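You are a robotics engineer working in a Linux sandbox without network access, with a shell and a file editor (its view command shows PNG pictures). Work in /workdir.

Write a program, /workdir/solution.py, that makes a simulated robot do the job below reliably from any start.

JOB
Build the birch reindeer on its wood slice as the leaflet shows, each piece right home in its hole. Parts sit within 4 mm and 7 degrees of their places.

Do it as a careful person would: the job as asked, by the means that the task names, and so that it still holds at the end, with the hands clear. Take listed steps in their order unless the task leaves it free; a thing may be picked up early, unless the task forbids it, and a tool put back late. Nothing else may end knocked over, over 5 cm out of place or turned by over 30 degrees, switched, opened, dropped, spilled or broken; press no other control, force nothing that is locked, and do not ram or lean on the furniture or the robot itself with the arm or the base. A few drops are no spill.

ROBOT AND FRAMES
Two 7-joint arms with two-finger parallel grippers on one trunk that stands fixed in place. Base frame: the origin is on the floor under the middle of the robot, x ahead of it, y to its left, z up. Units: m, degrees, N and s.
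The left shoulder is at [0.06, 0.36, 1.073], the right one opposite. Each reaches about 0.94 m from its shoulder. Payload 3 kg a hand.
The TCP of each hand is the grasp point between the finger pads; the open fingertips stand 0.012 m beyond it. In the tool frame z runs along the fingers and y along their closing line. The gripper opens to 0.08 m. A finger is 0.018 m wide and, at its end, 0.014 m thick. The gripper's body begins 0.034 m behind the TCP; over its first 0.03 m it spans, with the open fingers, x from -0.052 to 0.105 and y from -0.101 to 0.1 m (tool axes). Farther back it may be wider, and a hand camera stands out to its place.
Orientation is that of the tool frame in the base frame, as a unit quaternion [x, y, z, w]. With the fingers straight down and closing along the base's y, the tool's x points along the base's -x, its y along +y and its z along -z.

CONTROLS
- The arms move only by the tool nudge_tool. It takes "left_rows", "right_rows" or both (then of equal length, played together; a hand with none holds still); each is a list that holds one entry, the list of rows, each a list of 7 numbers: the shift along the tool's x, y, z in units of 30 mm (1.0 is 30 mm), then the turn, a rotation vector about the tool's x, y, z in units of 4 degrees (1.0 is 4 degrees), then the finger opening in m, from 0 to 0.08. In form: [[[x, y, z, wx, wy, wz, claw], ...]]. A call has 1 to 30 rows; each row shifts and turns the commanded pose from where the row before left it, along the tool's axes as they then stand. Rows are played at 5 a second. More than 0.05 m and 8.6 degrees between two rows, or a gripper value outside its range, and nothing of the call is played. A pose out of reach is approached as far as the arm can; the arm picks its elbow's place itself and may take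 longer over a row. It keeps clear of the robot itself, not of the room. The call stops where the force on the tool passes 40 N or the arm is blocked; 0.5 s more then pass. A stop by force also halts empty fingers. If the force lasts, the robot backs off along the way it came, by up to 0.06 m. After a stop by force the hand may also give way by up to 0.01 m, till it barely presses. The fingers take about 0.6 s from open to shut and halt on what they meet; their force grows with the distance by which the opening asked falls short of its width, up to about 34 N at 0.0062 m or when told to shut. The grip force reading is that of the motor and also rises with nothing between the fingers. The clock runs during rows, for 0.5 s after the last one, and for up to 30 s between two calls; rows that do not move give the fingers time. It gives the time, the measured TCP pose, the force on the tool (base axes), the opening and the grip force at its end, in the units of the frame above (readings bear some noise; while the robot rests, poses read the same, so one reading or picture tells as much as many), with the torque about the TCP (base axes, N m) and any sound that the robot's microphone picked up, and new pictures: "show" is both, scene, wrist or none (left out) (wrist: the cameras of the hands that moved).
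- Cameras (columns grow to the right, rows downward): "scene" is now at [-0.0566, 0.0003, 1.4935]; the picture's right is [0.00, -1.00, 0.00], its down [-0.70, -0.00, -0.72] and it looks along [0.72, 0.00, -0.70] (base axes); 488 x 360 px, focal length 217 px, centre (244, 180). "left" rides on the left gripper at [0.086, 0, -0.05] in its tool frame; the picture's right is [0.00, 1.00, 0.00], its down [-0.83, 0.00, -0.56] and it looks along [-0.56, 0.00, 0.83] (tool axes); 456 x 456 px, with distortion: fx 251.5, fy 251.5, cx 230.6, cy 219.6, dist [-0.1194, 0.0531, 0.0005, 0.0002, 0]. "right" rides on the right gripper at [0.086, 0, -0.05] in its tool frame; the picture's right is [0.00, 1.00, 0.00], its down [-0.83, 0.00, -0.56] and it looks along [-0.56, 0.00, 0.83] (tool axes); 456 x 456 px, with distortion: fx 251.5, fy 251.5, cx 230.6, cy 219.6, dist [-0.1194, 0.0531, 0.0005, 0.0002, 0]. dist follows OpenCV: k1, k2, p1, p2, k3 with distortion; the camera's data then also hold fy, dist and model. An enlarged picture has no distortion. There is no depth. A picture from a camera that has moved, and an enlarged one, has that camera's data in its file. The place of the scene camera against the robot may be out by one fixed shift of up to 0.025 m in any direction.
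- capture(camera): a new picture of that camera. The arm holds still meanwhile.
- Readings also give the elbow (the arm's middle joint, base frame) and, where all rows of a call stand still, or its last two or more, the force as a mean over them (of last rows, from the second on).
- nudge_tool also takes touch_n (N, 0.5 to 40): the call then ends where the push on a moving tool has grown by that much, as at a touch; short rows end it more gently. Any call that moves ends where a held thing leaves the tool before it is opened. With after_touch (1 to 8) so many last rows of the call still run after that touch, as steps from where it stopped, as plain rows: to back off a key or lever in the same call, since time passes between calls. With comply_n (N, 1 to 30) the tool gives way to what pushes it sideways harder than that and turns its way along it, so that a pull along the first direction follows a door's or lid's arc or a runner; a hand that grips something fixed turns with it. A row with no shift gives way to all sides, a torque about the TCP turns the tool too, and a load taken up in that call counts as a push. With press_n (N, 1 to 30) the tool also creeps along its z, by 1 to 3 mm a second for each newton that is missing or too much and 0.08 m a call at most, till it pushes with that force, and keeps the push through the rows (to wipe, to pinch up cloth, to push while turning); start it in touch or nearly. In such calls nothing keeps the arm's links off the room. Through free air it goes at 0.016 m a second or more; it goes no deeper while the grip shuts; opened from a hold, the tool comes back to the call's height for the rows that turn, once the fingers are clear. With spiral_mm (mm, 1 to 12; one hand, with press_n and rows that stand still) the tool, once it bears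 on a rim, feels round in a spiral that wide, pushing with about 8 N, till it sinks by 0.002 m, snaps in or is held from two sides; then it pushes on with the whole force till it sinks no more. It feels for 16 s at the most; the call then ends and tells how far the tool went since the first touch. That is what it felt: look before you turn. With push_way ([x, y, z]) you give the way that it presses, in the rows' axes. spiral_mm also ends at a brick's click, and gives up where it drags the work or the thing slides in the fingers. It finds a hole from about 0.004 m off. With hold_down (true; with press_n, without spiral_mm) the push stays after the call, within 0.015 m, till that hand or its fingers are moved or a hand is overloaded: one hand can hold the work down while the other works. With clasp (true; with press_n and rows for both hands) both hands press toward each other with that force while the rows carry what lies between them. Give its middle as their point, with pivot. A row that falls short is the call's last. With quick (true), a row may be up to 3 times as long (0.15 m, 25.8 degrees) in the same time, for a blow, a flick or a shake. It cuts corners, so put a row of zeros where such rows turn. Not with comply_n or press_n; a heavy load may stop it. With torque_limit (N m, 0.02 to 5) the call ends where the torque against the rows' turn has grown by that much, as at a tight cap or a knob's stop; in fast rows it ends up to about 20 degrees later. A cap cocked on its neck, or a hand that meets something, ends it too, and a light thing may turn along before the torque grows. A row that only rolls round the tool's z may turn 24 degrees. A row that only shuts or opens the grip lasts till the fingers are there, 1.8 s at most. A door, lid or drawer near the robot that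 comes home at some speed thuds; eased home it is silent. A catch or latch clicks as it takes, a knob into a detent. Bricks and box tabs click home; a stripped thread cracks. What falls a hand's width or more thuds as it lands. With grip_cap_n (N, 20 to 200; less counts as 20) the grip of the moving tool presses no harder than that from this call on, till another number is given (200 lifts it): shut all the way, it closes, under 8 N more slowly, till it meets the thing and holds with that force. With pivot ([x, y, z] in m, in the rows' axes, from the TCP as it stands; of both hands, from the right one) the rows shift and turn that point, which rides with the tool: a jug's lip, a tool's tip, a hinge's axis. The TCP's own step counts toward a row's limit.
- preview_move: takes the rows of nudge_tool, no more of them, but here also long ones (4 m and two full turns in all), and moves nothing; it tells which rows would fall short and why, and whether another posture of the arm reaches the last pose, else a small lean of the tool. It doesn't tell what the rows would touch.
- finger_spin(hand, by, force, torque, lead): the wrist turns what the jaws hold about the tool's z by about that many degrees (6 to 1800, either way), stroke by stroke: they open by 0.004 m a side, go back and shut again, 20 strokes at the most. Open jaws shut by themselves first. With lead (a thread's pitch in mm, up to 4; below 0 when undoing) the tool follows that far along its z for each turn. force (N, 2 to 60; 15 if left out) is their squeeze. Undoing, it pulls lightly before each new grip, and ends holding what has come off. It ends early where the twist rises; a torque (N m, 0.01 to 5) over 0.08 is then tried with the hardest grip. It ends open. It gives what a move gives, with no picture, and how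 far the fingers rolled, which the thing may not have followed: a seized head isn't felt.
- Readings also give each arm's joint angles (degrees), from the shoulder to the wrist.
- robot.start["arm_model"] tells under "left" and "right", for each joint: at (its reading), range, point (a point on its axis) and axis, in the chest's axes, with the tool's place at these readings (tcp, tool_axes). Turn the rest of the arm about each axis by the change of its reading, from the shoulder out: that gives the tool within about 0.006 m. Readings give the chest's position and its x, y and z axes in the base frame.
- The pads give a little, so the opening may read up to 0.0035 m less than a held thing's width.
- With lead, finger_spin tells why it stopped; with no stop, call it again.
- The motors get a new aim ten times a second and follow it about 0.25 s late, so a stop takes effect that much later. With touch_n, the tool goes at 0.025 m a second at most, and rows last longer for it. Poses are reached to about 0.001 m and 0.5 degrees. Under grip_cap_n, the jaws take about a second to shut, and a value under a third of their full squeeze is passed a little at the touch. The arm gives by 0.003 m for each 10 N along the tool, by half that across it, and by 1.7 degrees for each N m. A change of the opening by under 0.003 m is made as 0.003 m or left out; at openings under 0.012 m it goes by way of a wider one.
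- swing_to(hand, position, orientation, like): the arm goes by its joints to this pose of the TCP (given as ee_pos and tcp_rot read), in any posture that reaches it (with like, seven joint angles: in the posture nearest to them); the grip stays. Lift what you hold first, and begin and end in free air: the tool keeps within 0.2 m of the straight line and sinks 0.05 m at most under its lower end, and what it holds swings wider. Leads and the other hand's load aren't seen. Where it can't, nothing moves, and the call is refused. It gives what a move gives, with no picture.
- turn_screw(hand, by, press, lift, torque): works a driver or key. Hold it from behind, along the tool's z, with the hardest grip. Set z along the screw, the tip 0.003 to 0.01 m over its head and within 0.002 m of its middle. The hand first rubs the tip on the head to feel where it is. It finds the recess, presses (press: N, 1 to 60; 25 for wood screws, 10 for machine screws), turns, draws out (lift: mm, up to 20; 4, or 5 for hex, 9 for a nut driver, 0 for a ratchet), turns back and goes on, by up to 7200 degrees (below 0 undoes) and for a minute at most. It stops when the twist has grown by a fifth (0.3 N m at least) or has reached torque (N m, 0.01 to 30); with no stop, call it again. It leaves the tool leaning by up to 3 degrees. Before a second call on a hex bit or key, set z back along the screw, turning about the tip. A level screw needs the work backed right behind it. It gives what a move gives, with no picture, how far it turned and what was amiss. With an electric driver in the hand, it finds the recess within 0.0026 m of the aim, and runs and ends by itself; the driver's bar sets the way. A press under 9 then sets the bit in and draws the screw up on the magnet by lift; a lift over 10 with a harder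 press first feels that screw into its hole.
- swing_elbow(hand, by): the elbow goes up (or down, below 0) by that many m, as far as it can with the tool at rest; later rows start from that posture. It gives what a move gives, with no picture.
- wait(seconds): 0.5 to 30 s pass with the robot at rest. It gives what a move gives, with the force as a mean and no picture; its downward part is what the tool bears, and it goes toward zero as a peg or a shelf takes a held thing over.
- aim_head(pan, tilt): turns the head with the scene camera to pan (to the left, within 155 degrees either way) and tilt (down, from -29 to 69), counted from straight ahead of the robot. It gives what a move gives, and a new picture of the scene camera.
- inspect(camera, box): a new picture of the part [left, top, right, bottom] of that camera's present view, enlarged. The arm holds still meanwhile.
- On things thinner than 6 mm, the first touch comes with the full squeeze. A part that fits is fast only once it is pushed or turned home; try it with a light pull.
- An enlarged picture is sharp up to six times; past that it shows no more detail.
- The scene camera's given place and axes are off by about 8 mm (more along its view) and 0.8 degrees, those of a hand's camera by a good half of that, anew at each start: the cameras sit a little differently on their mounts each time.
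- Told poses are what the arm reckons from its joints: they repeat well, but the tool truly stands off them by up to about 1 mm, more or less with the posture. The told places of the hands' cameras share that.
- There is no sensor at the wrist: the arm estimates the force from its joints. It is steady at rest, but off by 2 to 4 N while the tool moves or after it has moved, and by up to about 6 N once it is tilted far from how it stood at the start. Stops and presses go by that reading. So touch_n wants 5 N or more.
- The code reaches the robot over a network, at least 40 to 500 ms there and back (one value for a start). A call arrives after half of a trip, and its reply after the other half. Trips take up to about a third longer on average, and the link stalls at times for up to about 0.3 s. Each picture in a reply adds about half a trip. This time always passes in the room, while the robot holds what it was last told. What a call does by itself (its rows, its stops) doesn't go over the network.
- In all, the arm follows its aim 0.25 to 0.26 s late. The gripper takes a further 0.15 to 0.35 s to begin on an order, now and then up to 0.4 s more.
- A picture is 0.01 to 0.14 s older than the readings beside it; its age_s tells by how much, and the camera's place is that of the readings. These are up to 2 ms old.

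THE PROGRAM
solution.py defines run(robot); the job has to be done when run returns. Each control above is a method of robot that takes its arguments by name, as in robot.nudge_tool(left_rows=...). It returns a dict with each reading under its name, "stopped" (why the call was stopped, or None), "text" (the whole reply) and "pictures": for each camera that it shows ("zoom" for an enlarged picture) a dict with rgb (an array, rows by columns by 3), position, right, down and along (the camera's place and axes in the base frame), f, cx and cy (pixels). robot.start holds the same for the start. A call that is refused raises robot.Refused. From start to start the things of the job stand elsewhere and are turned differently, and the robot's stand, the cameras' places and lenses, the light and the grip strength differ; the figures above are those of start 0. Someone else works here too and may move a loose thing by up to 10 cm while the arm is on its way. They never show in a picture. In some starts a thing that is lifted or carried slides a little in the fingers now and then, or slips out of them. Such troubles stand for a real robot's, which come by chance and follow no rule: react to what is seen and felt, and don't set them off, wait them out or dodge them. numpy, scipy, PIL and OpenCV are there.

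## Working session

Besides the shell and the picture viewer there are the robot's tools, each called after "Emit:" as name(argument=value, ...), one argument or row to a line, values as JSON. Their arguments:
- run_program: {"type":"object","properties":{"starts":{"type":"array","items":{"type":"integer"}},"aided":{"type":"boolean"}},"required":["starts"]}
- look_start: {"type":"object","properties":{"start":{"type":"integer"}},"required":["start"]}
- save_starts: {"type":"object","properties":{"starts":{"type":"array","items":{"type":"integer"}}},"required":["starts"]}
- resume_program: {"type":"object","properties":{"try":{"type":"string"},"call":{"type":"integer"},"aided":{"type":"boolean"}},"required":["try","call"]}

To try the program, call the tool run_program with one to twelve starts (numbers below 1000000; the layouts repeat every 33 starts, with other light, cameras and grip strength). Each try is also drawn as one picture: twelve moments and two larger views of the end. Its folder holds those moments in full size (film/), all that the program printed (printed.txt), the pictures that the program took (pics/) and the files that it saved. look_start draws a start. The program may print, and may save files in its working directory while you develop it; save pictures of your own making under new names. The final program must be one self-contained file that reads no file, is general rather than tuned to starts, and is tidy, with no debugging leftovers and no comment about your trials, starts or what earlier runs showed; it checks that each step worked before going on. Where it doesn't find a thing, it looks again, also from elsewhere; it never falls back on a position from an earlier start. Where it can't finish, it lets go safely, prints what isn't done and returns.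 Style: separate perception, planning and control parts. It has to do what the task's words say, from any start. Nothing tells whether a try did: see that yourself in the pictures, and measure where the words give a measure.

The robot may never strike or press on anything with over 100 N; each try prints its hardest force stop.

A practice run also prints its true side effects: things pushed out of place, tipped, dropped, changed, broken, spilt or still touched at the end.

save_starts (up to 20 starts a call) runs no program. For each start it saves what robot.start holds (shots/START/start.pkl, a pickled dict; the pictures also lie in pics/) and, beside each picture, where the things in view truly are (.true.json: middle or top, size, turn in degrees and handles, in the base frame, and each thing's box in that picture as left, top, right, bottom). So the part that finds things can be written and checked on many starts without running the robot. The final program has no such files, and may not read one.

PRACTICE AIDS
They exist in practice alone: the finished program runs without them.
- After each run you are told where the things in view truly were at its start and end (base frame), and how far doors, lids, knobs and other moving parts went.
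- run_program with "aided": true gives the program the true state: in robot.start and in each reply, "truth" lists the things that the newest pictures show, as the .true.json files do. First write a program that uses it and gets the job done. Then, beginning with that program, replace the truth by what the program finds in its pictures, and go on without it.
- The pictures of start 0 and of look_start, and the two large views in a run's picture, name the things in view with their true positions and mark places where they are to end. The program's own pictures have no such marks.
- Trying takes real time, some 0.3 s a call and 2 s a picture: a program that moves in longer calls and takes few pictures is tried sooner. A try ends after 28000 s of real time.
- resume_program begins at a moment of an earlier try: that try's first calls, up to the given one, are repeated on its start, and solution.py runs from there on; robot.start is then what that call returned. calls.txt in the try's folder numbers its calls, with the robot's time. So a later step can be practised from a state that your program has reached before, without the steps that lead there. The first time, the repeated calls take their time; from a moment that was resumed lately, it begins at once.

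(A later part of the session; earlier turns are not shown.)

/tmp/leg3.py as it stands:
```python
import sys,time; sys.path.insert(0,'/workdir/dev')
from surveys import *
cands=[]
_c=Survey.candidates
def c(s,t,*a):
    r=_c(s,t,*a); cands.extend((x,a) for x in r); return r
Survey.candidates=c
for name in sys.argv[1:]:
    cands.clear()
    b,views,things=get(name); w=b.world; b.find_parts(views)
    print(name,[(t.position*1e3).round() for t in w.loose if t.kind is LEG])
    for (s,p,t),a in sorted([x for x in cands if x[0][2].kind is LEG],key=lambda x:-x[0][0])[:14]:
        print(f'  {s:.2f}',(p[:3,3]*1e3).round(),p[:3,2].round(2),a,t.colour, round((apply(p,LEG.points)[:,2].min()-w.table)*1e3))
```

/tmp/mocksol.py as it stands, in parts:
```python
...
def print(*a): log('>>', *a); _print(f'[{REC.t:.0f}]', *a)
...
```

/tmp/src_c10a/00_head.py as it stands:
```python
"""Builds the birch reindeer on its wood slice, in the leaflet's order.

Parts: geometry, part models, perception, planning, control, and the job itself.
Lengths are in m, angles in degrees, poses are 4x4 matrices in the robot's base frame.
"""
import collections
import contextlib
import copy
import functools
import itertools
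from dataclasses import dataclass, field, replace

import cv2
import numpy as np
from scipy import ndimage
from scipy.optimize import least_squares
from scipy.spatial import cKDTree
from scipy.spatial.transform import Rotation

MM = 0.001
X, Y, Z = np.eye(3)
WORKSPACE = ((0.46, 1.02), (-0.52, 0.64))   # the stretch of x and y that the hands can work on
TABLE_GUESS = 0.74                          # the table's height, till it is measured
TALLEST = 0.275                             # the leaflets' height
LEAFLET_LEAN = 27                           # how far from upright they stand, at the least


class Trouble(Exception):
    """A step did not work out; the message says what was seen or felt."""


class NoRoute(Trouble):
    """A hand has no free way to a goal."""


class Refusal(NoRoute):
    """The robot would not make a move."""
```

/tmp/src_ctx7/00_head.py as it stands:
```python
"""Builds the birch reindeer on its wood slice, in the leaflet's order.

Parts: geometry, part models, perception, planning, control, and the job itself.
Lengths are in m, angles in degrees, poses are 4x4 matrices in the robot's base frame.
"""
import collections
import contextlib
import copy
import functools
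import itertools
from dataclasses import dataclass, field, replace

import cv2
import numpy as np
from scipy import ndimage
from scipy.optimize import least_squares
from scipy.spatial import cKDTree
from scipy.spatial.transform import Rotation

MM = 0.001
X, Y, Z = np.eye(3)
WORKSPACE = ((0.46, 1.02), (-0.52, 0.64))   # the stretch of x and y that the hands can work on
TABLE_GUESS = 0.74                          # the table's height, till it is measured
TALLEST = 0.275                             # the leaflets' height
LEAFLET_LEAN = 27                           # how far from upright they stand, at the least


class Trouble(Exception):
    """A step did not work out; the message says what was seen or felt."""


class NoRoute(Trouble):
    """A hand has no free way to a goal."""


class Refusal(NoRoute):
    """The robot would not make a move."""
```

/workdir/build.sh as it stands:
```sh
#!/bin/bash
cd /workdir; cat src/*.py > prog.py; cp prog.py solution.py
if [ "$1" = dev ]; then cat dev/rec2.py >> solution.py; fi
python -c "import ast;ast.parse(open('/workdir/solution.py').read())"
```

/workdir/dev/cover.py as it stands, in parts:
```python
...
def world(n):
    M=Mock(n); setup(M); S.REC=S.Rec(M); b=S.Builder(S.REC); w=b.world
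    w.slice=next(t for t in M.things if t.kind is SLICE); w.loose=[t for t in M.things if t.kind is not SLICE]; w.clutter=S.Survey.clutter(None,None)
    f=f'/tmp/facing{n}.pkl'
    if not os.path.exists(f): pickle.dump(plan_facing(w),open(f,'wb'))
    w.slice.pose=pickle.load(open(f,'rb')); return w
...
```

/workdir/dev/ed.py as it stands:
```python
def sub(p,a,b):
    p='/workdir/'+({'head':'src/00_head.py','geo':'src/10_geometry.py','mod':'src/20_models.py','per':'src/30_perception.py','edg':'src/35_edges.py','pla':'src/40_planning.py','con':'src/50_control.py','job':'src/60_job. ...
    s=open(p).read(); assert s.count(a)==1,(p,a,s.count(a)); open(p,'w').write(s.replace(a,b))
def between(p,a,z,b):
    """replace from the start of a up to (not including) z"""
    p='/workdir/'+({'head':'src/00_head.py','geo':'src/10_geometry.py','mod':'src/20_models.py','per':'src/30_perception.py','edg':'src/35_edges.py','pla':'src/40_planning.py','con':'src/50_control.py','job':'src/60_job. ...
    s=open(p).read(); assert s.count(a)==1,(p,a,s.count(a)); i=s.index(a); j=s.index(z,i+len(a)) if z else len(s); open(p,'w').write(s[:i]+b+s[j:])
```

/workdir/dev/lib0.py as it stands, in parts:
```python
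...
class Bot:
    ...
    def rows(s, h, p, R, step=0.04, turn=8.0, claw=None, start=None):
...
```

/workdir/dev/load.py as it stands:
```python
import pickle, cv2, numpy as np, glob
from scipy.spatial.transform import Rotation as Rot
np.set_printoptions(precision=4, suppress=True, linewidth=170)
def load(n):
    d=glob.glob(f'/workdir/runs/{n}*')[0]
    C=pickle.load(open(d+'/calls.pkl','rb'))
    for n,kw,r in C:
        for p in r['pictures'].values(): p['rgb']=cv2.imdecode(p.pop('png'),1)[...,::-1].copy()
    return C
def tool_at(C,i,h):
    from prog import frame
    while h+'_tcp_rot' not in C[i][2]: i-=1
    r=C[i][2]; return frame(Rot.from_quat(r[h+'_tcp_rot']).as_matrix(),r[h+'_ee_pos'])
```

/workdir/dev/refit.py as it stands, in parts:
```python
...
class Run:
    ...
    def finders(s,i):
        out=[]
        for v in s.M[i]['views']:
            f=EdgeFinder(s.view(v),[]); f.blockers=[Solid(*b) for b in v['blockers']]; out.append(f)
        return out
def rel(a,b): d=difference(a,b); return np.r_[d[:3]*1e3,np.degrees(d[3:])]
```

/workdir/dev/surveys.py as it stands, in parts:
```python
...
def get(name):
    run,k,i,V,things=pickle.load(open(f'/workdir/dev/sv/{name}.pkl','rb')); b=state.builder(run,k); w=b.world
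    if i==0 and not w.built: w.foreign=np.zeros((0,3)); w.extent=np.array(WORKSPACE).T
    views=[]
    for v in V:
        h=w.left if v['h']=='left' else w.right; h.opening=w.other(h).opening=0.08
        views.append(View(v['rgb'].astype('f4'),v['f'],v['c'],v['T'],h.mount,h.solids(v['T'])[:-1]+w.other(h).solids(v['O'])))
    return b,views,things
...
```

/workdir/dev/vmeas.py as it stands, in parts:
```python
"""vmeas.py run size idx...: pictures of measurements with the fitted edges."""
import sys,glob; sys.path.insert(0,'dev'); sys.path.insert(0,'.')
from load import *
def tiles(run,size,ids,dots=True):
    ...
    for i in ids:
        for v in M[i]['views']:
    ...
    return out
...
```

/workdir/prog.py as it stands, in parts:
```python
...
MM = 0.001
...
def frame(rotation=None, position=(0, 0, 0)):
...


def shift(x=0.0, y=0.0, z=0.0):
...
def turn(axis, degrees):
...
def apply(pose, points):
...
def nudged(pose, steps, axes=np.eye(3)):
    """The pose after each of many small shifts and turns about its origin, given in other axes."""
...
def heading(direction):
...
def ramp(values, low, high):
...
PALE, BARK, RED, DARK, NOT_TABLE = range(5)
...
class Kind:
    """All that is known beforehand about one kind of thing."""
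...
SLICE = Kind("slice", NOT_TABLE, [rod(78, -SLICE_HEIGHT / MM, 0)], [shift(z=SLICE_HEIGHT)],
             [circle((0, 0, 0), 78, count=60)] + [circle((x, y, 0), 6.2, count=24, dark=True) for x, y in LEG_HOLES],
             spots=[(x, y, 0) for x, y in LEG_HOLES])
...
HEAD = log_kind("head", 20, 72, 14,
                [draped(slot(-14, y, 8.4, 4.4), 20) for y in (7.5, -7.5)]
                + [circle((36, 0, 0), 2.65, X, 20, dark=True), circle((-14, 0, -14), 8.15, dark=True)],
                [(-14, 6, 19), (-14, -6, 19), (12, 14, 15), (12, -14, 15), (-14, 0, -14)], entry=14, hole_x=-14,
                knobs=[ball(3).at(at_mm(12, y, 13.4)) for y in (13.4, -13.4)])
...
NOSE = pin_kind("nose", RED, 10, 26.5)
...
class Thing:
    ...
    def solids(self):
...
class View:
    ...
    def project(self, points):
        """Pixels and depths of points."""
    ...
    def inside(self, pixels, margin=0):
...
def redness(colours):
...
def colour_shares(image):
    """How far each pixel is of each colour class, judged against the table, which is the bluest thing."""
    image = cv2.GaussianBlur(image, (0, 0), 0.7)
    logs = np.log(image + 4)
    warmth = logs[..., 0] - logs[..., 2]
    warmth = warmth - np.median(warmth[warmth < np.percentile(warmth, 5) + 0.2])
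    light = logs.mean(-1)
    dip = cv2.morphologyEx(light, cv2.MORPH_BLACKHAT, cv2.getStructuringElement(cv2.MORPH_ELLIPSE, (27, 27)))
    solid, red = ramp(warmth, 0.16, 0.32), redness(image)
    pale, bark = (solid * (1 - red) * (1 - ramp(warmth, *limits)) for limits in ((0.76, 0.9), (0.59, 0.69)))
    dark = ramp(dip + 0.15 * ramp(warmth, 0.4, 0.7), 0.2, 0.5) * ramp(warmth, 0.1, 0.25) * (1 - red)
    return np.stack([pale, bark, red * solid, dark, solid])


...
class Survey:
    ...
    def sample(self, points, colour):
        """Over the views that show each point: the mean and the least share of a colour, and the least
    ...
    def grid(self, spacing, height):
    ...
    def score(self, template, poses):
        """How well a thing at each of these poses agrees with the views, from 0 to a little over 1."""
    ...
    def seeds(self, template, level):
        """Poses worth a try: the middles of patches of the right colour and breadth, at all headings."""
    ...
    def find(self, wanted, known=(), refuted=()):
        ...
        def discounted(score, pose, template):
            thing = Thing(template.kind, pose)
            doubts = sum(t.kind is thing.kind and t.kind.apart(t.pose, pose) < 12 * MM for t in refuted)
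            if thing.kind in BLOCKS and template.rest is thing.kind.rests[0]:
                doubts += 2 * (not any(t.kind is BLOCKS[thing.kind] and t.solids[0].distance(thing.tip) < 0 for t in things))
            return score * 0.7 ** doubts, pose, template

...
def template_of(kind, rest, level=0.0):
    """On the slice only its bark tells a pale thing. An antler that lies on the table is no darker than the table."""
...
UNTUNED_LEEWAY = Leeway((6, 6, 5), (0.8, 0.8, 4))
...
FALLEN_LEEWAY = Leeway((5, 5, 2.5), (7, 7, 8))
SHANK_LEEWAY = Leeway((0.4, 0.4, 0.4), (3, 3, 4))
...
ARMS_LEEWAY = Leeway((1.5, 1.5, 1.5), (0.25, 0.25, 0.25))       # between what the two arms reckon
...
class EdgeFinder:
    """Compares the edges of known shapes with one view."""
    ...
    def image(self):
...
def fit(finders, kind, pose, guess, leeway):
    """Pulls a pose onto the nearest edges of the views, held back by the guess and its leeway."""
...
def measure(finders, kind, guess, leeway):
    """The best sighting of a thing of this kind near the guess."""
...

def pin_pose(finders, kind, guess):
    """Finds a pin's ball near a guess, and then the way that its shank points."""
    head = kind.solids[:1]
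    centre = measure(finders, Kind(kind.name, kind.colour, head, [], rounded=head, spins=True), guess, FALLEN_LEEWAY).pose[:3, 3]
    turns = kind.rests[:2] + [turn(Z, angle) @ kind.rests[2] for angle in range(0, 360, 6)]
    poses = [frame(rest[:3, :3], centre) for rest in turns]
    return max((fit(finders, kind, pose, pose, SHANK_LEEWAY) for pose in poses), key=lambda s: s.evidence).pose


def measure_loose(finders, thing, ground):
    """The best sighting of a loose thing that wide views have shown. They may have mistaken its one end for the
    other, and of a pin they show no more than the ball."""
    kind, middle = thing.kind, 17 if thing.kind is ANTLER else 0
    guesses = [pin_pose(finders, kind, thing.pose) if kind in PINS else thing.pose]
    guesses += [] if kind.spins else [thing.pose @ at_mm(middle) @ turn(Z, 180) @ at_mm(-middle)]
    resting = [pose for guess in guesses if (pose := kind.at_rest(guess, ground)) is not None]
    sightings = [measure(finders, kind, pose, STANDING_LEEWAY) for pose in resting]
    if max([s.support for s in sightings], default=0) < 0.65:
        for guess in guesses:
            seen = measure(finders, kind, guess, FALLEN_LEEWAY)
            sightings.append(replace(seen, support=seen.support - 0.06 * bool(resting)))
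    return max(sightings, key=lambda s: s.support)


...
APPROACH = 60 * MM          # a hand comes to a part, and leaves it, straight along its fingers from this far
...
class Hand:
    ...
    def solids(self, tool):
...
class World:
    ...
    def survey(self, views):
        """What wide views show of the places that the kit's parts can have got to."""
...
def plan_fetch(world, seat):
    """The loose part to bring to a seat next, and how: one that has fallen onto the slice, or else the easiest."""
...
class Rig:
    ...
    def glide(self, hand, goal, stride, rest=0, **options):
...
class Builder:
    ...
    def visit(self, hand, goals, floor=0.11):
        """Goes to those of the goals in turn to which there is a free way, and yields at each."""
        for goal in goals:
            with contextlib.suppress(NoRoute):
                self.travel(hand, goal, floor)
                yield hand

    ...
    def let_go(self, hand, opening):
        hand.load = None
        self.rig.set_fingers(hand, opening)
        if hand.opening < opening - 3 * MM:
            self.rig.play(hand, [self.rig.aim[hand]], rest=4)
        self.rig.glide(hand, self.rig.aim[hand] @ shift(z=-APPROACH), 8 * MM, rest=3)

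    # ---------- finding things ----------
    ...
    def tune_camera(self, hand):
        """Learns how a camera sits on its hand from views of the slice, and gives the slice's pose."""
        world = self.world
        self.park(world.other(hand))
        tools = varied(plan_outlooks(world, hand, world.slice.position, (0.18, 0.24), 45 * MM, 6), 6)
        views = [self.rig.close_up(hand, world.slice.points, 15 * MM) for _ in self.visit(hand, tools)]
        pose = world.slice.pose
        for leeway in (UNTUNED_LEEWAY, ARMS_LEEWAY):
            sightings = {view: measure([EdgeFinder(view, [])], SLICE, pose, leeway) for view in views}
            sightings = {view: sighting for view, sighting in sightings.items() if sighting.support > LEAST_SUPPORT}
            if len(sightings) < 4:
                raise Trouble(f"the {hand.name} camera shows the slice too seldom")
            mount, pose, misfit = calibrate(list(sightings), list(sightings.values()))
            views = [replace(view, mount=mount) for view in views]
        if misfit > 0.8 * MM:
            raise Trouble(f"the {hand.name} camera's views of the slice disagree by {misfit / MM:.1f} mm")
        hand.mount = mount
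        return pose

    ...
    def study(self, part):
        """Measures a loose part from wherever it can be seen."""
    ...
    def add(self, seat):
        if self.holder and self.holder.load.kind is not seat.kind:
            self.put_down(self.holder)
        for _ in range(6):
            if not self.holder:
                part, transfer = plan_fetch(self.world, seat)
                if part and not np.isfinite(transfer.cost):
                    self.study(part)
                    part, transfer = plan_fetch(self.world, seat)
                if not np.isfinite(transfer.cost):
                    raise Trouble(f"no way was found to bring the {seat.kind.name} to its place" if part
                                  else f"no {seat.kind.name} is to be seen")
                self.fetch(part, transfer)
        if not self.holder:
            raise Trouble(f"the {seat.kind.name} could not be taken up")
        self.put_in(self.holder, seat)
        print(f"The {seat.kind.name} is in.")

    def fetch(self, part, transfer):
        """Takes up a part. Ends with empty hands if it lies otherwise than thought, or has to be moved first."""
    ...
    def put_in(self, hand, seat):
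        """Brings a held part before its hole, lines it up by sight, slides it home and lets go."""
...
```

```bash
cd /workdir && export OMP_NUM_THREADS=1 && grep -h calibrate runs/040_start157/log.txt | cut -c1-120; grep -A48 "too seldom" runs/040_start157/log.txt | grep UNTUNED | cut -c1-110 | tail -6; sed -n '/^def likely_poses/,/^def measure(/p;/^def calibrate/,$p' src/35_edges.py; sed -n '/^class EdgeFinder/,/^def pull/p' src/35_edges.py
```

```text
 108.9 calibrate [-5.2   0.06 -2.81 -1.48  0.77 -0.37] slice [763.91 -19.26 762.87] 91.9 rms 1.15 
 108.9 calibrate [-4.19  3.43 -1.29 -0.64  0.28 -0.09] slice [764.82 -19.32 763.41] 91.0 rms 0.24 
 277.5 calibrate [-4.84  5.4  -1.49 -0.15  0.39  0.08] slice [764.65 -19.22 763.69] 90.7 rms 0.16 
 277.5 calibrate [-4.87  5.7  -1.54 -0.09  0.4   0.05] slice [764.63 -19.21 763.72] 90.7 rms 0.12 
 329.2 calibrate [ -5.65  -5.24 -12.43   0.39  -0.31  -0.39] slice [764.89 -19.44 763.47] 90.5 rms 0.22 
 329.2 calibrate [ -5.49  -4.78 -12.55   0.49  -0.35  -0.39] slice [764.83 -19.43 763.57] 90.5 rms 0.20 
 329.2 measure #30 slice UNTUNED x1 sup 0.82 n156 d [-17.4 -11.5  -7.6] [-0.3 -0.3 -1.8] 
 329.2 measure #31 slice UNTUNED x1 sup 0.78 n149 d [ 9.4  2.4 -2.9] [ 0.3  0.1 -1.6] 
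 329.2 measure #32 slice UNTUNED x1 sup 0.77 n156 d [ -5.1  -2.3 -16.3] [ 0.2  0.7 -2. ] 
 329.2 measure #33 slice UNTUNED x1 sup 0.86 n156 d [  2.1 -10.1 -14.6] [ 0.1 -0.1 -2. ] 
 329.2 measure #34 slice UNTUNED x1 sup 0.73 n156 d [-12.   10.3  -2.9] [ 0.3  0.4 -1.4] 
 329.2 measure #35 slice UNTUNED x1 sup 0.75 n156 d [ -2.  -21.3   2. ] [-0.5 -0.4 -2.1] 
def likely_poses(finders, kind, guess, leeway, count):
    """A few distinct poses within the leeway whose edges lie on strong edges of the views."""
    raters = [finder.rater(kind, guess) for finder in finders]
    random, sigma = np.random.default_rng(0), leeway.sigma

    def ranked(steps):
        rates = np.concatenate([rate(nudged(guess, steps, leeway.axes)) for rate in raters], 1)
        return steps[np.argsort(0.004 * ((steps / sigma) ** 2).sum(1) - rates.sum(1) / max(1, rates.shape[1]))]

    steps = random.normal(size=(2500, 6)) * sigma
    fine = np.minimum(sigma, np.r_[[1.2 * MM] * 3, [1.5 * MM / kind.size] * 3])
    for scale in (1.0, 0.5):
        steps = ranked(steps)[:60]
        steps = np.concatenate([steps, np.repeat(steps, 12, 0) + random.normal(size=(720, 6)) * fine * scale])
    chosen = []
    for pose in nudged(guess, ranked(steps), leeway.axes):
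        if len(chosen) < count and all(kind.apart(pose, other) > 2.5 * MM for other in chosen):
            chosen.append(pose)
    return chosen


def measure(finders, kind, guess, leeway):
def calibrate(views, sightings):
    """The camera's mount and the slice's pose that best explain where each view saw the slice, and the misfit."""
    marks = np.array(SLICE.spots + [(0, 60, 0), (0, -60, 0)]) * MM
    seen = [apply(inverse(view.camera), apply(sighting.pose, marks)) for view, sighting in zip(views, sightings)]
    level = frame(turn(Z, heading(sightings[0].pose[:3, 0]))[:3, :3], sightings[0].pose[:3, 3])

    def unpack(x):
        return twisted(CAMERA_MOUNT, x[:6]), twisted(level, np.r_[x[6:9], 0, 0, x[9]])

    def errors(x):
        mount, pose = unpack(x)
        expected = [apply(inverse(view.tool @ mount), apply(pose, marks)) for view in views]
        misses = [e[:, :2] - s[:, :2] / s[:, 2:] * e[:, 2:] for e, s in zip(expected, seen)]
        return np.r_[np.ravel(misses) / (0.3 * MM), x[:3] / (5 * MM), x[3:6] / np.radians(0.6)]

    solution = least_squares(errors, np.zeros(10), x_scale=MM, loss="soft_l1")
    return *unpack(solution.x), 0.3 * MM * np.sqrt(np.mean(solution.fun[:-6] ** 2))
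class EdgeFinder:
    """Compares the edges of known shapes with one view."""

    def __init__(self, view, blockers):
        self.view = view
        self.blockers = [s.grown(0.7 * MM) for s in view.hand_solids + blockers]

    def image(self):
        return cv2.GaussianBlur(self.view.image, (0, 0), 0.7)

    def visible_edge(self, kind, pose):
        edge = placed_edge(pose, kind.outline(pose, self.view.eye))
        pixels, _ = self.view.project(edge[:, 0])
        ends, _ = self.view.project(edge[:, 0] + 0.1 * MM * unit(edge[:, 1]))
        length, inside = np.linalg.norm(ends - pixels, axis=1), self.view.inside(pixels, 4)
        return edge[inside & (length > 0.15 * length[inside].max(initial=0))
                    & ~hidden(self.view.eye, edge[:, 0], self.blockers, 0)]

    def in_picture(self, edge):
        """Pixels, pixel sizes and normals of edge samples; a normal points away from the dark side."""
        pixels, depth = self.view.project(edge[:, 0])
        normal = unit(self.view.project(edge[:, 0] + 0.1 * MM * edge[:, 1])[0] - pixels)[:, ::-1] * [1, -1]
        darker = self.view.project(edge[:, 0] + 0.1 * MM * edge[:, 2])[0] - pixels
        return pixels, depth / self.view.focal, normal * np.where((normal * darker).sum(1) > 0, -1, 1)[:, None]

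    def slopes(self, edge, pivot, axes):
        """How far each edge sample moves across itself as the thing shifts, and turns about the pivot."""
        pixels, _, normal = self.in_picture(edge)
        rays = (pixels - self.view.centre) / self.view.focal
        across = np.c_[normal, -(normal * rays).sum(1)] @ self.view.camera[:3, :3].T
        return np.c_[across @ axes, np.cross(edge[:, 0] - pivot, across) @ axes]

    def nearest_edges(self, pixels, normal, signed, reach):
        """For each sample, the offset along its normal to the likeliest edge, and that edge's strength."""
        stride = max(1.0, reach / 12)
        steps = np.arange(-int(reach / stride) - 5, int(reach / stride) + 6) * stride
        profile = 0
        for side in (-2.0, 0.0, 2.0):
            at = pixels[:, None] + steps[:, None] * normal[:, None] + side * (normal[:, ::-1] * [1, -1])[:, None]
            profile = profile + cv2.remap(self.image, at.astype(np.float32), None, cv2.INTER_LINEAR,
                                          borderMode=cv2.BORDER_REPLICATE) / 3
        slope = ndimage.gaussian_filter1d(profile, 1.2, axis=1, order=1)
        relative = slope / (ndimage.uniform_filter1d(profile, 9, axis=1) + 8)
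        light = relative.mean(-1)
        tint = np.linalg.norm(relative - light[..., None], axis=-1)
        strength = np.where(signed[:, None], np.maximum(light, 0), np.hypot(light, 2.5 * tint))
        peak = (strength >= ndimage.maximum_filter1d(strength, 3, axis=1)) & (np.abs(steps) <= reach)
        merit = np.sqrt(np.minimum(strength, 0.25)) * np.exp(-0.5 * (steps / (0.8 * reach)) ** 2) * peak
        best, rows = np.clip(merit.argmax(1), 3, len(steps) - 4), np.arange(len(pixels))
        near = best[:, None] + np.arange(-3, 4)
        rise = (slope[rows[:, None], near] * unit(slope[rows, best])[:, None]).sum(-1)
        rise = np.maximum(rise - 0.55 * rise.max(1, keepdims=True), 0) + 1e-9
        return (rise * steps[near]).sum(1) / rise.sum(1), strength[rows, best] * (merit.max(1) > 0)

    def matches(self, kind, pose, axes, reach):
        """A row for each visible edge sample: its slopes, the way to its match, how clear that is, the pixel size."""
        edge = self.visible_edge(kind, pose)
        if not len(edge):
            return np.zeros((0, 9))
        pixels, size, normal = self.in_picture(edge)
        offset, strength = self.nearest_edges(pixels, normal, edge[:, 2].any(1), max(4.0, reach / size.mean()))
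        return np.c_[self.slopes(edge, pose[:3, 3], axes), offset * size, ramp(strength, 0.008, 0.03), size]

    def colours(self, kind, pose):
        """What the picture shows where the main body of a thing would be seen."""
        body = kind.solids[0].at(pose)
        points = body.surface(3 * MM)
        points = points[~hidden(self.view.eye, points, self.blockers + [body])]
        pixels, _ = self.view.project(points)
        u, v = (pixels[self.view.inside(pixels)] + 0.5).astype(int).T
        return self.image[v, u]

    def rater(self, kind, guess):
        """A function that tells, for poses near the guess, how well each edge sample lies on a strong edge."""
        edge = spread(self.visible_edge(kind, guess), 130)
        if not len(edge):
            return lambda poses: np.zeros((len(poses), 0))
        _, size, normal = self.in_picture(edge)
        blur = max(1.0, 0.6 * MM / size.mean())
        logs = np.log(cv2.GaussianBlur(self.image, (0, 0), blur) + 8)
        logs = 2.5 * logs - 1.5 * logs.mean(-1, keepdims=True)
        dv, du = np.gradient(logs * blur, axis=(0, 1))
        tensor = np.stack([(du * du).mean(-1), 2 * (du * dv).mean(-1), (dv * dv).mean(-1)], -1)
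        form = np.c_[normal[:, 0] ** 2, normal[:, 0] * normal[:, 1], normal[:, 1] ** 2]
        local = apply(inverse(guess), edge[:, 0])

        def rate(poses):
            pixels, _ = self.view.project(local @ poses[:, :3, :3].transpose(0, 2, 1) + poses[:, None, :3, 3])
            u, v = np.clip(pixels + 0.5, 0, np.array(self.image.shape[1::-1]) - 1).astype(int).transpose(2, 0, 1)
            there = tensor[v, u]
            across, whole = (there * form).sum(-1), there[..., 0] + there[..., 2]
            return np.maximum(2 * across / (whole + 1e-9) - 1, 0) ** 2 * np.sqrt(whole / (whole + 0.07 ** 2))

        return rate


def pull(rows, reach, strayed, sigma):
```

```bash
cd /workdir && export OMP_NUM_THREADS=1 && python dev/surveys.py 040_start153 040_start154 040_start151 040_start155 040_start163 >/dev/null 2>&1; ls dev/sv | grep 040 | tr '\n' ' '; sed -i 's/kind is LEG/kind.name==K/g; s/^for name in sys.argv\[1:\]/K=sys.argv[1]\nfor name in sys.argv[2:]/; s/LEG.points/t.kind.points/; s/\[:14\]/[:6]/' /tmp/leg3.py; python /tmp/leg3.py head 040_start153_0 040_start153_1 040_start153_2 040_start153_3
```

```text
040_start151_0.pkl 040_start151_1.pkl 040_start153_0.pkl 040_start153_1.pkl 040_start153_2.pkl 040_start154_0.pkl 040_start154_1.pkl 040_start154_2.pkl 040_start155_0.pkl 040_start155_1.pkl 040_start163_0.pkl 040_start163_1.pkl 040_start153_0 [array([748., 253., 754.])]
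  0.84 [748. 253. 754.] [0. 0. 1.] () 0 0
  0.62 [748. 254. 754.] [0. 0. 1.] () 0 0
  0.59 [848.  81. 754.] [0. 0. 1.] () 0 0
  0.55 [845.  72. 754.] [0. 0. 1.] () 0 0
  0.46 [862.  86. 754.] [0. 0. 1.] () 0 0
040_start153_1 [array([748., 253., 754.])]
  0.70 [748. 253. 754.] [0. 0. 1.] (0, True) 0 0
  0.60 [868. 370. 776.] [-0.83  0.56  0.  ] (0, True) 0 0
  0.58 [885. 373. 776.] [-0.82  0.57  0.  ] (0, True) 0 0
  0.54 [870. 370. 776.] [-0.91 -0.42  0.  ] (0, True) 0 0
  0.53 [747. 252. 754.] [0. 0. 1.] () 0 0
  0.53 [748. 252. 754.] [0. 0. 1.] (0, True) 0 0
040_start153_2 [array([882., 372., 776.])]
  0.53 [882. 372. 776.] [-0.94  0.34 -0.03] (0, True) 0 0
  0.51 [868. 375. 777.] [ 0.95  0.3  -0.04] (0, True) 0 0
  0.50 [844. 106. 776.] [ 0.96 -0.29 -0.02] (0, True) 0 0
  0.47 [848. 112. 776.] [-0.49 -0.87  0.01] (0, True) 0 0
  0.46 [774.  88. 778.] [0. 0. 1.] (0.022, True) 1 24
  0.46 [849. 103. 765.] [ 0.01  0.17 -0.99] (0, True) 0 0Traceback (most recent call last):
  File "/tmp/leg3.py", line 11, in <module>
    b,views,things=get(name); w=b.world; b.find_parts(views)
                   ~~~^^^^^^
  File "/workdir/dev/surveys.py", line 25, in get
    run,k,i,V,things=pickle.load(open(f'/workdir/dev/sv/{name}.pkl','rb')); b=state.builder(run,k); w=b.world
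                                 ~~~~^^^^^^^^^^^^^^^^^^^^^^^^^^^^^^^^^^^^
FileNotFoundError: [Errno 2] No such file or directory: '/workdir/dev/sv/040_start153_3.pkl'
```

```bash
cd /workdir && export OMP_NUM_THREADS=1 && grep " find " runs/040_start153/log.txt | grep -v "find slice" | sed -E 's/find .*(head\[[^a-z]*).*/find \1/' | cut -c1-100; python dev/vmeas.py 040_start153 260 82 98 113; python - <<'EOF'
import pickle,numpy as np,glob
from scipy.spatial.transform import Rotation as R
np.set_printoptions(precision=4,suppress=True)
for f in ['runs/040_start157/calls.pkl','runs/040_start153/calls.pkl']:
    st=pickle.load(open(f,'rb'))[0][2]
    for h in ('left','right'):
        p=st['pictures'][h]; Rm=R.from_quat(st[h+'_tcp_rot']).as_matrix()
        print(h,(np.array(p['position'])-st[h+'_ee_pos'])@Rm,np.array(p['along'])@Rm,p['f'])
EOF
```

```text
 174.8 find head[748 253 754]85 
 739.0 find head[869 371 776]-46! (7.1
1024.6 find head[700 509 776]-12! (5.8
1156.4 find head[748 253 754]85 (2.7
left [ 0.0859 -0.0006 -0.0504] [-0.5609 -0.0001  0.8279] 251.5
right [ 0.0849 -0.0004 -0.0488] [-0.5608 -0.0003  0.828 ] 251.5
left [ 0.086   0.0005 -0.0505] [-0.5645  0.0008  0.8255] 251.5
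right [ 0.0858  0.0012 -0.0496] [-0.5639  0.0008  0.8259] 251.5
```

View /tmp/w.png

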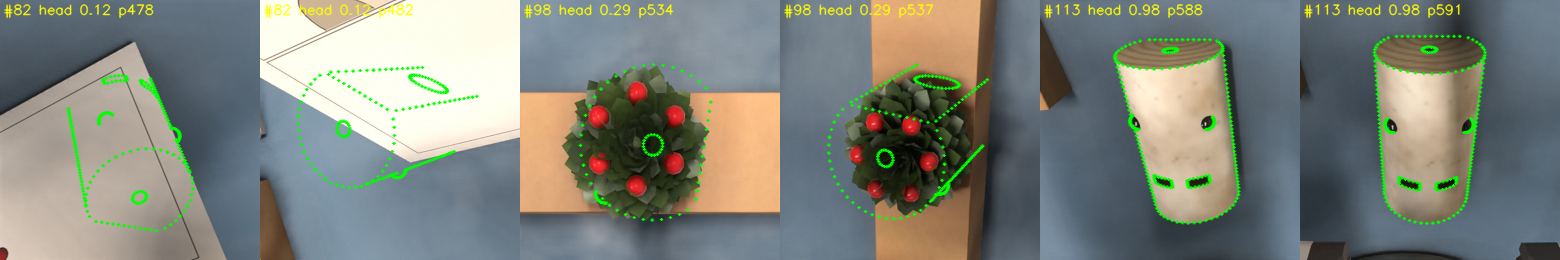

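```bash
cd /workdir && export OMP_NUM_THREADS=1 && cat > /tmp/v.py <<'EOF'
import sys,time; sys.path.insert(0,'/workdir/dev')
from surveys import *
out=[]
for name in ('040_start153_0','040_start153_2'):
    b,views,things=get(name); w=b.world
    sv=w.survey(views)
    P=np.array([0.748,0.253,0.754]); rows=[]
    for k,(v,sh,m) in enumerate(zip(views,sv.shares,sv.blind)):
        px,_=v.project(P[None]); u,vv=px[0].astype(int)
        if v.inside(px)[0]:
            r=90; pad=lambda a: np.pad(a,((r,r),(r,r),(0,0)))[vv:vv+2*r,u:u+2*r]
            cl=sh[PALE][...,None]*np.array([255,255,255.]); cl[m]=[0,0,160]
            rows.append(np.vstack([pad(v.image),pad(cl)]))
    rows+= [rows[0]*0]*(8-len(rows)); out.append(np.hstack(rows[:8]))
    print(sv.score(template_of(HEAD,0),np.array([shift(*P)@turn(Z,85)])), sv.worth_a_look(P[None]), len(w.foreign))
cv2.imwrite('/tmp/w.png',np.vstack(out).astype('u1')[...,::-1])
EOF
python /tmp/v.py
```

```text
[0.83] [ True] 0
[0.71] [ True] 13431
```

View /tmp/w.png

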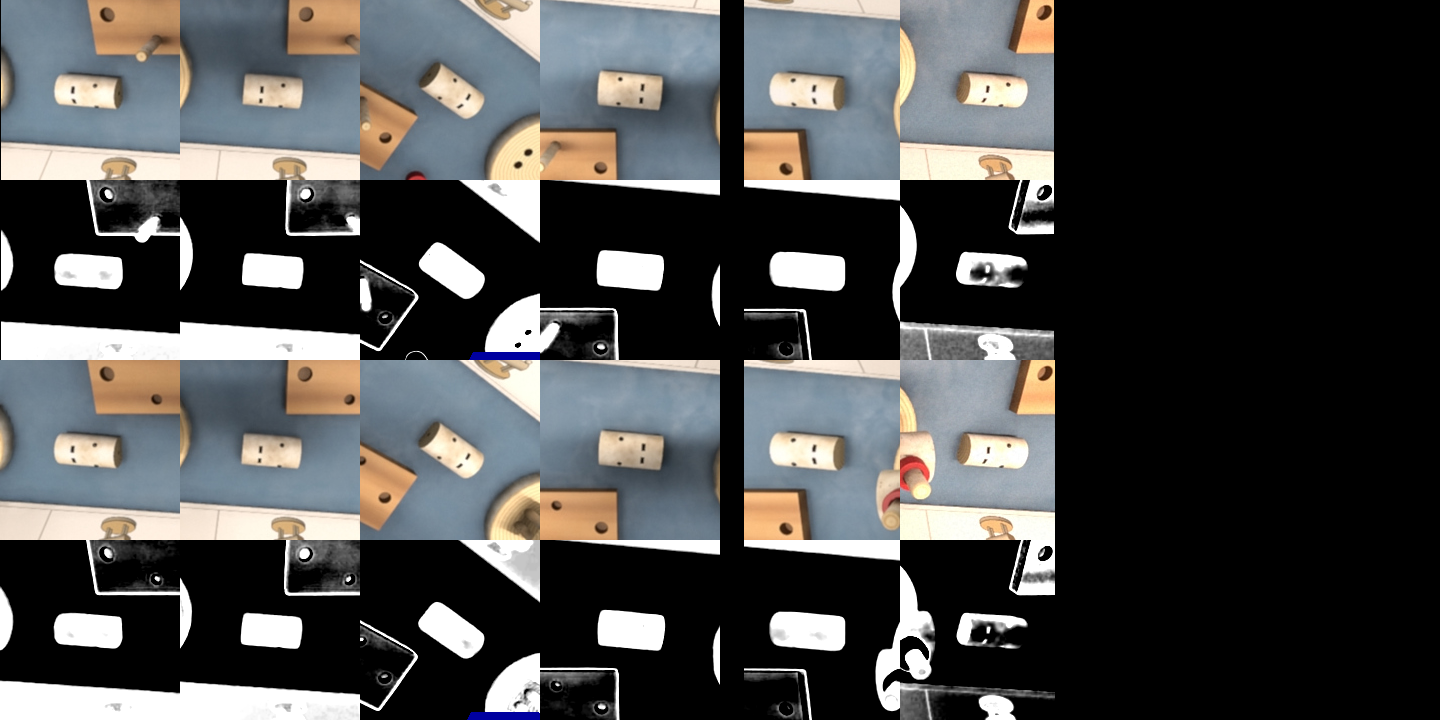

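```bash
cd /workdir && export OMP_NUM_THREADS=1 && cat > /tmp/v.py <<'EOF'
import sys,time; sys.path.insert(0,'/workdir/dev')
from surveys import *
for name in ('040_start153_0','040_start153_1','040_start153_2'):
    b,views,things=get(name); w=b.world
    sv=w.survey(views); t=template_of(HEAD,0)
    P=np.array([0.748,0.253,0.754])
    s=sv.seeds(t,0.0); near=np.linalg.norm(s[:,:3,3]-P,axis=1)<0.04
    print(name,len(s),near.sum(),np.unique((s[near,:2,3]*1e3).round(),axis=0).tolist())
    if near.any(): print(sv.score(t,s[near]).max())
    if len(w.foreign): 
        f=w.foreign[np.linalg.norm(w.foreign[:,:2]-P[:2],axis=1)<0.05]; print('foreign',(f*1e3).round().tolist()[:10])
    g=sv.grid(4*MM,t.anchor[2]); mean,_,solid=sv.sample(g,PALE); i,j=np.unravel_index(np.linalg.norm(g-P,axis=-1).argmin(),mean.shape)
    for r in range(i-6,i+7): print(''.join('#' if (mean[r,c]>0.55)&(solid[r,c]>0.3) else 's' if mean[r,c]>0.55 else '.' for c in range(j-14,j+15)))
EOF
python /tmp/v.py
```

```text
040_start153_0 1950 210 [[740.0, 272.0], [744.0, 236.0], [748.0, 232.0], [748.0, 236.0], [748.0, 240.0], [748.0, 248.0], [748.0, 252.0]]
0.75422066
.............................
......###########sss.........
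.....s##################s....
.....s###################....
.....####################....
.....######s###########s#....
.....####ssss########ssss....
....s####sssssss####sssss....
....s####sssssss#####ssss....
....s######ss##s######sss....
.....##################ss....
..........s#############s....
.....................ss......
040_start153_1 60 30 [[736.0, 264.0]]
0.28608584
foreign []
.............................
......#############s.........
.....s###################....
.....s#######s###########....
.....#####sssss##########....
.....####ssss#ss#####ssss....
.....###sssss#ss###ssssss....
....s###sssssssssssssssss....
....s###sssssssssssssssss....
....s###sssss#sssssssssss....
.....#########sssssssssss....
.........########ss#####.....
.....................ss......
040_start153_2 150 0 []
foreign []
.......sss...................
.....s###########sss.........
.....s##################s....
.....s###################....
.....s####ssssss#########....
.....####ssss##s#####ssss....
.....###sssss#sss##ssssss....
....s###sssssssssssssssss....
....s####ssssssssssssssss....
.....####ssss#sssssssssss....
.....#########ssssssssss.....
..........###ss##ss####s.....
...................ssss......
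```

```bash
cd /workdir && export OMP_NUM_THREADS=1 && sed -n 50,60p src/30_perception.py; cat > /tmp/v.py <<'EOF'
import sys,time; sys.path.insert(0,'/workdir/dev')
from surveys import *
b,views,things=get('040_start153_2'); w=b.world
sv=w.survey(views)
for v,sh in zip(views,sv.shares):
    px,_=v.project(np.array([[0.752,0.253,0.772],[0.79,0.253,0.74]])); 
    if v.inside(px).all(): print([(v.image[y,x].tolist(),sh[:,y,x].round(2).tolist()[-1]) for x,y in px.astype(int)])
EOF
python /tmp/v.py
```

```text
        return cv2.dilate(mask, np.ones((2 * margin + 1,) * 2, np.uint8)) > 0


# ---------- the whole table, by colour ----------

def redness(colours):
    return ramp(np.log(colours + 4) @ np.float32([0.5, -1, 0.5]), 0.15, 0.35)


def colour_shares(image):
    """How far each pixel is of each colour class, judged against the table, which is the bluest thing."""
[([249.0, 223.0, 188.0], 1.0), ([114.0, 132.0, 146.0], 0.0)]
[([231.0, 202.0, 170.0], 1.0), ([115.0, 133.0, 147.0], 0.0)]
[([254.0, 230.0, 192.0], 1.0), ([118.0, 136.0, 150.0], 0.0)]
[([199.0, 174.0, 144.0], 1.0), ([128.0, 146.0, 160.0], 0.0)]
[([254.0, 245.0, 216.0], 1.0), ([131.0, 150.0, 164.0], 0.0)]
[([255.0, 255.0, 231.0], 0.27000001072883606), ([156.0, 166.0, 175.0], 0.0)]
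```

```bash
cd /workdir && export OMP_NUM_THREADS=1 && cat > /tmp/ed1.py <<'EOF'
import sys; sys.path.insert(0,'/workdir/dev')
from ed import *
sub('per','''    solid, red = ramp(warmth, 0.16, 0.32), redness(image)
''','''    overexposed = ramp(image[..., 0], 235, 253)
    solid, red = ramp(warmth + 0.2 * overexposed, 0.16, 0.32), redness(image)
''')
sub('per','''            return score * 0.7 ** doubts, pose, template''','''            likely = 0.4 + 0.6 * self.worth_a_look(apply(pose, template.inside)).mean()
            return score * likely * 0.7 ** doubts, pose, template''')
between('edg','def pin_pose(finders, kind, guess):','def measure_loose(','''def pin_pose(finders, kind, guess, ground):
    """Finds a pin's ball near a guess, and then the way that its shank points, which has to suit the ball's height."""
    head = kind.solids[:1]
    centre = measure(finders, Kind(kind.name, kind.colour, head, [], rounded=head, spins=True), guess, FALLEN_LEEWAY).pose[:3, 3]

    def merit(rest):
        pose = frame(rest[:3, :3], centre)
        seen = fit(finders, kind, pose, pose, SHANK_LEEWAY)
        return seen.evidence - 30 * ramp(abs(centre[2] - ground - rest[2, 3]), 4 * MM, 10 * MM), seen.pose

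    rests = kind.rests[:2] + [turn(Z, angle) @ kind.rests[2] for angle in range(0, 360, 6)]
    return max(map(merit, rests), key=lambda m: m[0])[1]


''')
sub('edg','pin_pose(finders, kind, thing.pose) if','pin_pose(finders, kind, thing.pose, ground) if')
sub('job','''        self.rig.glide(hand, self.rig.aim[hand] @ shift(z=-APPROACH), 8 * MM, rest=3)
''','''        with contextlib.suppress(NoRoute):
            self.rig.glide(hand, self.rig.aim[hand] @ shift(z=-APPROACH), 8 * MM, rest=3)
''')
sub('job','''        for _ in range(6):
            if not self.holder:
''','''        tried = []
        while not self.holder and len(tried) < 6:
''')
between('job','        while not self.holder and len(tried) < 6:\n','        self.put_in(self.holder, seat)','''        while not self.holder and len(tried) < 6:
            part, transfer = plan_fetch(self.world, seat)
            if part and not np.isfinite(transfer.cost):
                self.study(part)
                part, transfer = plan_fetch(self.world, seat)
            if not np.isfinite(transfer.cost):
                raise Trouble(f"no way was found to bring the {seat.kind.name} to its place" if part
                              else f"no {seat.kind.name} is to be seen")
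            self.fetch(part, transfer)
            tried.append(transfer.tool)
        if not self.holder:
            self.world.shunned += tried
            raise Trouble(f"the {seat.kind.name} could not be taken up")
''')
EOF
python /tmp/ed1.py;  ./build.sh dev; grep -n "class .*Trouble\|class Trouble" -A1 src/00_head.py; cat dev/refit.py | head -40
```

```text
28:class Trouble(Exception):
29-    """A step did not work out; the message says what was seen or felt."""
--
32:class NoRoute(Trouble):
33-    """A hand has no free way to a goal."""
import sys,glob; sys.path.insert(0,'dev'); sys.path.insert(0,'.')
from load import *
from prog import *
np.set_printoptions(precision=2,suppress=True,linewidth=200)
class Run:
    def __init__(s,run):
        s.C=load(run); s.M,s.W=pickle.load(open(glob.glob(f'runs/{run}*')[0]+'/meas.pkl','rb'))
    def view(s,v,hands=True):
        n,kw,r=s.C[v['pic']]; p=r['pictures']['zoom']; sol=[]
        for h in ('left','right'):
            i=v['pic']
            while h+'_width' not in s.C[i][2]: i-=1
            sol+=[b.at(tool_at(s.C,i,h)) for b in finger_solids(s.C[i][2][h+'_width'])+PALM]
        return View(p['rgb'].astype('f4'),p['f'],np.array([p['cx'],p['cy']])-.5,v['tool'],v['mount'],sol if hands else [])
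    def views(s,i): return [s.view(v) for v in s.M[i]['views']]
    def finders(s,i):
        out=[]
        for v in s.M[i]['views']:
            f=EdgeFinder(s.view(v),[]); f.blockers=[Solid(*b) for b in v['blockers']]; out.append(f)
        return out
def rel(a,b): d=difference(a,b); return np.r_[d[:3]*1e3,np.degrees(d[3:])]
```

```bash
cd /workdir && export OMP_NUM_THREADS=1 && grep -h calibrate runs/0[234]*/log.txt | awk 'NR%2==0' | sed -E 's/.*calibrate \[([^]]*)\].*/\1/' | python -c "
import sys,numpy as np
a=np.array([[float(x) for x in l.split()] for l in sys.stdin]); print(len(a),a.std(0).round(2),np.abs(a).max(0))"
cat > /tmp/ed1.py <<'EOF'
import sys; sys.path.insert(0,'/workdir/dev')
from ed import *
sub('edg','def pin_pose(finders, kind, guess, ground):','''def measure_strayed(finders, kind, guess, leeway):
    """The same for a thing that may lie well beyond its leeway."""
    seen = measure(finders, kind, guess, leeway)
    for k, step in enumerate(np.random.default_rng(0).normal(size=(16, 6)) * leeway.sigma * (1.5, 1.5, 1.5, 0, 0, 2.5)):
        if seen.support < 0.7:
            start = nudged(guess, step[None])[0] if k % 2 else frame(guess[:3, :3], seen.pose[:3, 3]) @ turn(Z, np.degrees(step[5]))
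            seen = max(seen, measure(finders, kind, start, leeway), key=lambda s: s.support)
    return seen


def pin_pose(finders, kind, guess, ground):''')
EOF
python /tmp/ed1.py; ./build.sh dev; python - <<'EOF'
import sys,time; sys.path.insert(0,'dev')
from refit import *
r=Run('040_start157'); print(r.M[0].keys())
for i in [0,1,2,3,4,5,12,13,14,15,16,17]:
    t=time.time(); m=r.M[i]; s=measure_strayed(r.finders(i),SLICE,m['guess'],UNTUNED_LEEWAY); print(i,round(m['support'],2),round(s.support,2),rel(m['guess'],s.pose),round(time.time()-t,1))
r=Run('040_start154')
for i in [121,123,125,129,146,154,175,197]:
    m=r.M[i]; s=measure_loose(r.finders(i),Thing(NOSE,m['guess']),0.74); print(i,round(s.support,2),s.pose[:3,2],s.pose[:3,3]*1e3)
EOF
```

```text
63 [3.21 3.01 5.23 0.35 0.32 0.29] [ 8.44  6.65 12.55  1.41  0.85  0.71]
dict_keys(['t', 'name', 'lw', 'guess', 'pose', 'support', 'axes', 'kind', 'views'])
0 0.35 0.83 [ -1.58  -3.13  -4.71  -0.37  -0.07 -14.14] 0.5
1 0.85 0.85 [  5.8    1.63  -5.98   0.67   0.49 -14.45] 0.1
2 0.49 0.81 [  6.6   -6.11  -0.7    0.76  -0.2  -13.9 ] 0.1
3 0.76 0.76 [ -2.77   4.56  -1.34  -0.27   0.19 -13.92] 0.1
4 0.57 0.84 [ -0.39  -4.65  -5.09   0.19  -0.3  -14.39] 0.4
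5 0.82 0.83 [  3.2   -1.41  -7.6    0.42   0.12 -14.42] 0.1
12 0.45 0.83 [  5.89  13.7   -7.67  -0.11   0.15 -14.36] 0.5
13 0.44 0.71 [ -2.22 -15.51  -2.21  -0.42  -0.13 -14.35] 0.5
14 0.37 0.71 [ 11.82  -8.55 -10.26   0.45  -0.5  -14.1 ] 0.5
15 0.39 0.86 [ -6.73  -1.31 -14.43   0.08  -0.07 -14.53] 0.5
16 0.39 0.74 [-11.08   9.18  -1.42  -0.09   0.67 -14.4 ] 0.5
17 0.4 0.77 [ 18.12  -4.49   2.49   0.28  -0.54 -14.16] 0.5Traceback (most recent call last):
  File "<stdin>", line 8, in <module>
  File "/workdir/dev/refit.py", line 19, in finders
    f=EdgeFinder(s.view(v),[]); f.blockers=[Solid(*b) for b in v['blockers']]; out.append(f)
                                                               ~^^^^^^^^^^^^
TypeError: 'NoneType' object is not iterable
```

```bash
cd /workdir && export OMP_NUM_THREADS=1 && cat > /tmp/ed1.py <<'EOF'
import sys; sys.path.insert(0,'/workdir/dev')
from ed import *
sub('job','''        for leeway in (UNTUNED_LEEWAY, ARMS_LEEWAY):
            sightings = {view: measure([EdgeFinder(view, [])], SLICE, pose, leeway) for view in views}''','''        for search, leeway in ((measure_strayed, UNTUNED_LEEWAY), (measure, ARMS_LEEWAY)):
            sightings = {view: search([EdgeFinder(view, [])], SLICE, pose, leeway) for view in views}''')
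sub('job','''        hand.mount = mount
        return pose''','''        hand.mount, world.slice.pose = mount, pose
        return pose''')
sub('edg','''    """The same for a thing that may lie well beyond its leeway."""
    seen = measure(finders, kind, guess, leeway)
    for k, step in enumerate(np.random.default_rng(0).normal(size=(16, 6)) * leeway.sigma * (1.5, 1.5, 1.5, 0, 0, 2.5)):
        if seen.support < 0.7:
            start = nudged(guess, step[None])[0] if k % 2 else frame(guess[:3, :3], seen.pose[:3, 3]) @ turn(Z, np.degrees(step[5]))
''','''    """The same for a standing thing that may be well beyond its leeway: tries again from around the guess, and
    in turn from the best place so far with another heading."""
    seen = measure(finders, kind, guess, leeway)
    steps = np.random.default_rng(0).normal(size=(16, 6)) * leeway.sigma * (1.5, 1.5, 1.5, 0, 0, 2.5)
    for k, start in enumerate(nudged(guess, steps)):
        if seen.support < 0.7:
            start = start if k % 2 else frame(start[:3, :3], seen.pose[:3, 3])
''')
EOF
python /tmp/ed1.py; ./build.sh dev; sed -i "s/for b in v\['blockers'\]\]/for b in v['blockers'] or []]/" dev/refit.py; python - <<'EOF'
import sys,time; sys.path.insert(0,'dev')
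from refit import *
r=Run('040_start157')
print([round(measure_strayed(r.finders(i),SLICE,r.M[i]['guess'],UNTUNED_LEEWAY).support,2) for i in [0,1,2,3,4,5,12,13,14,15,16,17]])
r=Run('040_start154')
for i in [121,123,125,129,146,154,175,197]:
    m=r.M[i]; s=measure_loose(r.finders(i),Thing(NOSE,m['guess']),0.74); print(i,round(s.support,2),s.pose[:3,2],s.pose[:3,3]*1e3)
EOF
(python dev/tsv.py 020 025 028 030 > /tmp/a.txt 2>&1 & python dev/tsv.py 031 035 038 040 > /tmp/b.txt 2>&1; wait); cat /tmp/a.txt /tmp/b.txt | grep -v "LOST \[\] NEW \[\] MISSING \[\]" | cut -c1-170; cat /tmp/a.txt /tmp/b.txt | wc -l
```

```text
[np.float64(0.83), np.float64(0.85), np.float64(0.81), np.float64(0.76), np.float64(0.84), np.float64(0.83), np.float64(0.83), np.float64(0.71), np.float64(0.71), np.float64(0.86), np.float64(0.74), np.float64(0.77)]
121 0.57 [0. 0. 1.] [ 845.09 -149.52  766.33]
123 0.74 [0.01 0.   1.  ] [ 844.83 -150.18  767.59]
125 0.46 [-0. -0.  1.] [ 845.04 -149.68  766.62]
129 0.6 [0. 0. 1.] [ 845.18 -149.65  766.16]
146 0.51 [-0. -0.  1.] [ 845.17 -149.5   766.65]
154 0.58 [0. 0. 1.] [ 845.1  -149.56  766.41]
175 0.48 [-0.  0.  1.] [ 845.26 -149.47  766.69]
197 0.46 [-0. -0.  1.] [ 844.95 -149.51  766.82]
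031_start107_0 10 8s LOST ['antler[783 422 760]'] NEW ['antler[ 715 -315  760]'] MISSING []
031_start115_1 10 7s LOST [] NEW ['antler block[745 -56 760]'] MISSING []
031_start115_3 10 8s LOST ['antler[894 536 760]'] NEW ['antler[ 714 -154  742]!'] MISSING []
035_start149_1 10 5s LOST ['leg[756 106 826]!'] NEW ['leg[793  70 770]!'] MISSING []
035_start149_2 10 6s LOST ['leg[754 109 821]!'] NEW ['leg[791  72 770]!'] MISSING []
035_start149_4 10 5s LOST ['leg[ 596 -181  809]!'] NEW ['leg[792  71 770]!'] MISSING []
038_1 10 5s LOST ['leg[ 893 -120  763]!'] NEW ['leg[760  68 806]'] MISSING []
038_2 10 5s LOST ['leg[ 895 -117  757]!'] NEW ['leg[761  68 806]'] MISSING []
040_start153_0 10 7s LOST ['tail[706 514 769]'] NEW ['tail[ 834 -142  769]'] MISSING []
040_start153_1 10 3s LOST ['head[869 371 776]!'] NEW ['head[748 254 754]'] MISSING []
040_start153_2 10 3s LOST ['head[700 509 776]!'] NEW ['head[748 254 754]'] MISSING []
040_start154_0 10 16s LOST ['antler[ 689 -197  760]'] NEW ['antler[898 652 742]!'] MISSING []
040_start155_0 10 15s LOST ['antler block[ 678 -120  760]', 'antler[ 671 -189  760]', 'antler[ 676 -146  760]'] NEW ['antler block[685 512 760]', 'antler[680 498 760]', '
62
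```

```bash
cd /workdir && export OMP_NUM_THREADS=1 && cat > /tmp/v.py <<'EOF'
import sys,time; sys.path.insert(0,'/workdir/dev')
from surveys import *
out=[]
for name in ('040_start154_0','040_start155_0'):
    b,views,things=get(name); w=b.world
    sv=w.survey(views); rows=[]
    for k in range(4,10):
        v,sh=views[k],sv.shares[k]
        rows.append(cv2.resize(np.vstack([v.image,sh[NOT_TABLE][...,None]*np.array([255,255,255.])*(1-sh[DARK][...,None]*np.array([1,0,1]))]).astype('u1'),(230,460),interpolation=cv2.INTER_AREA))
    out.append(np.hstack(rows))
cv2.imwrite('/tmp/w.png',np.vstack(out)[...,::-1])
EOF
python /tmp/v.py
```

```text
(no output)
```

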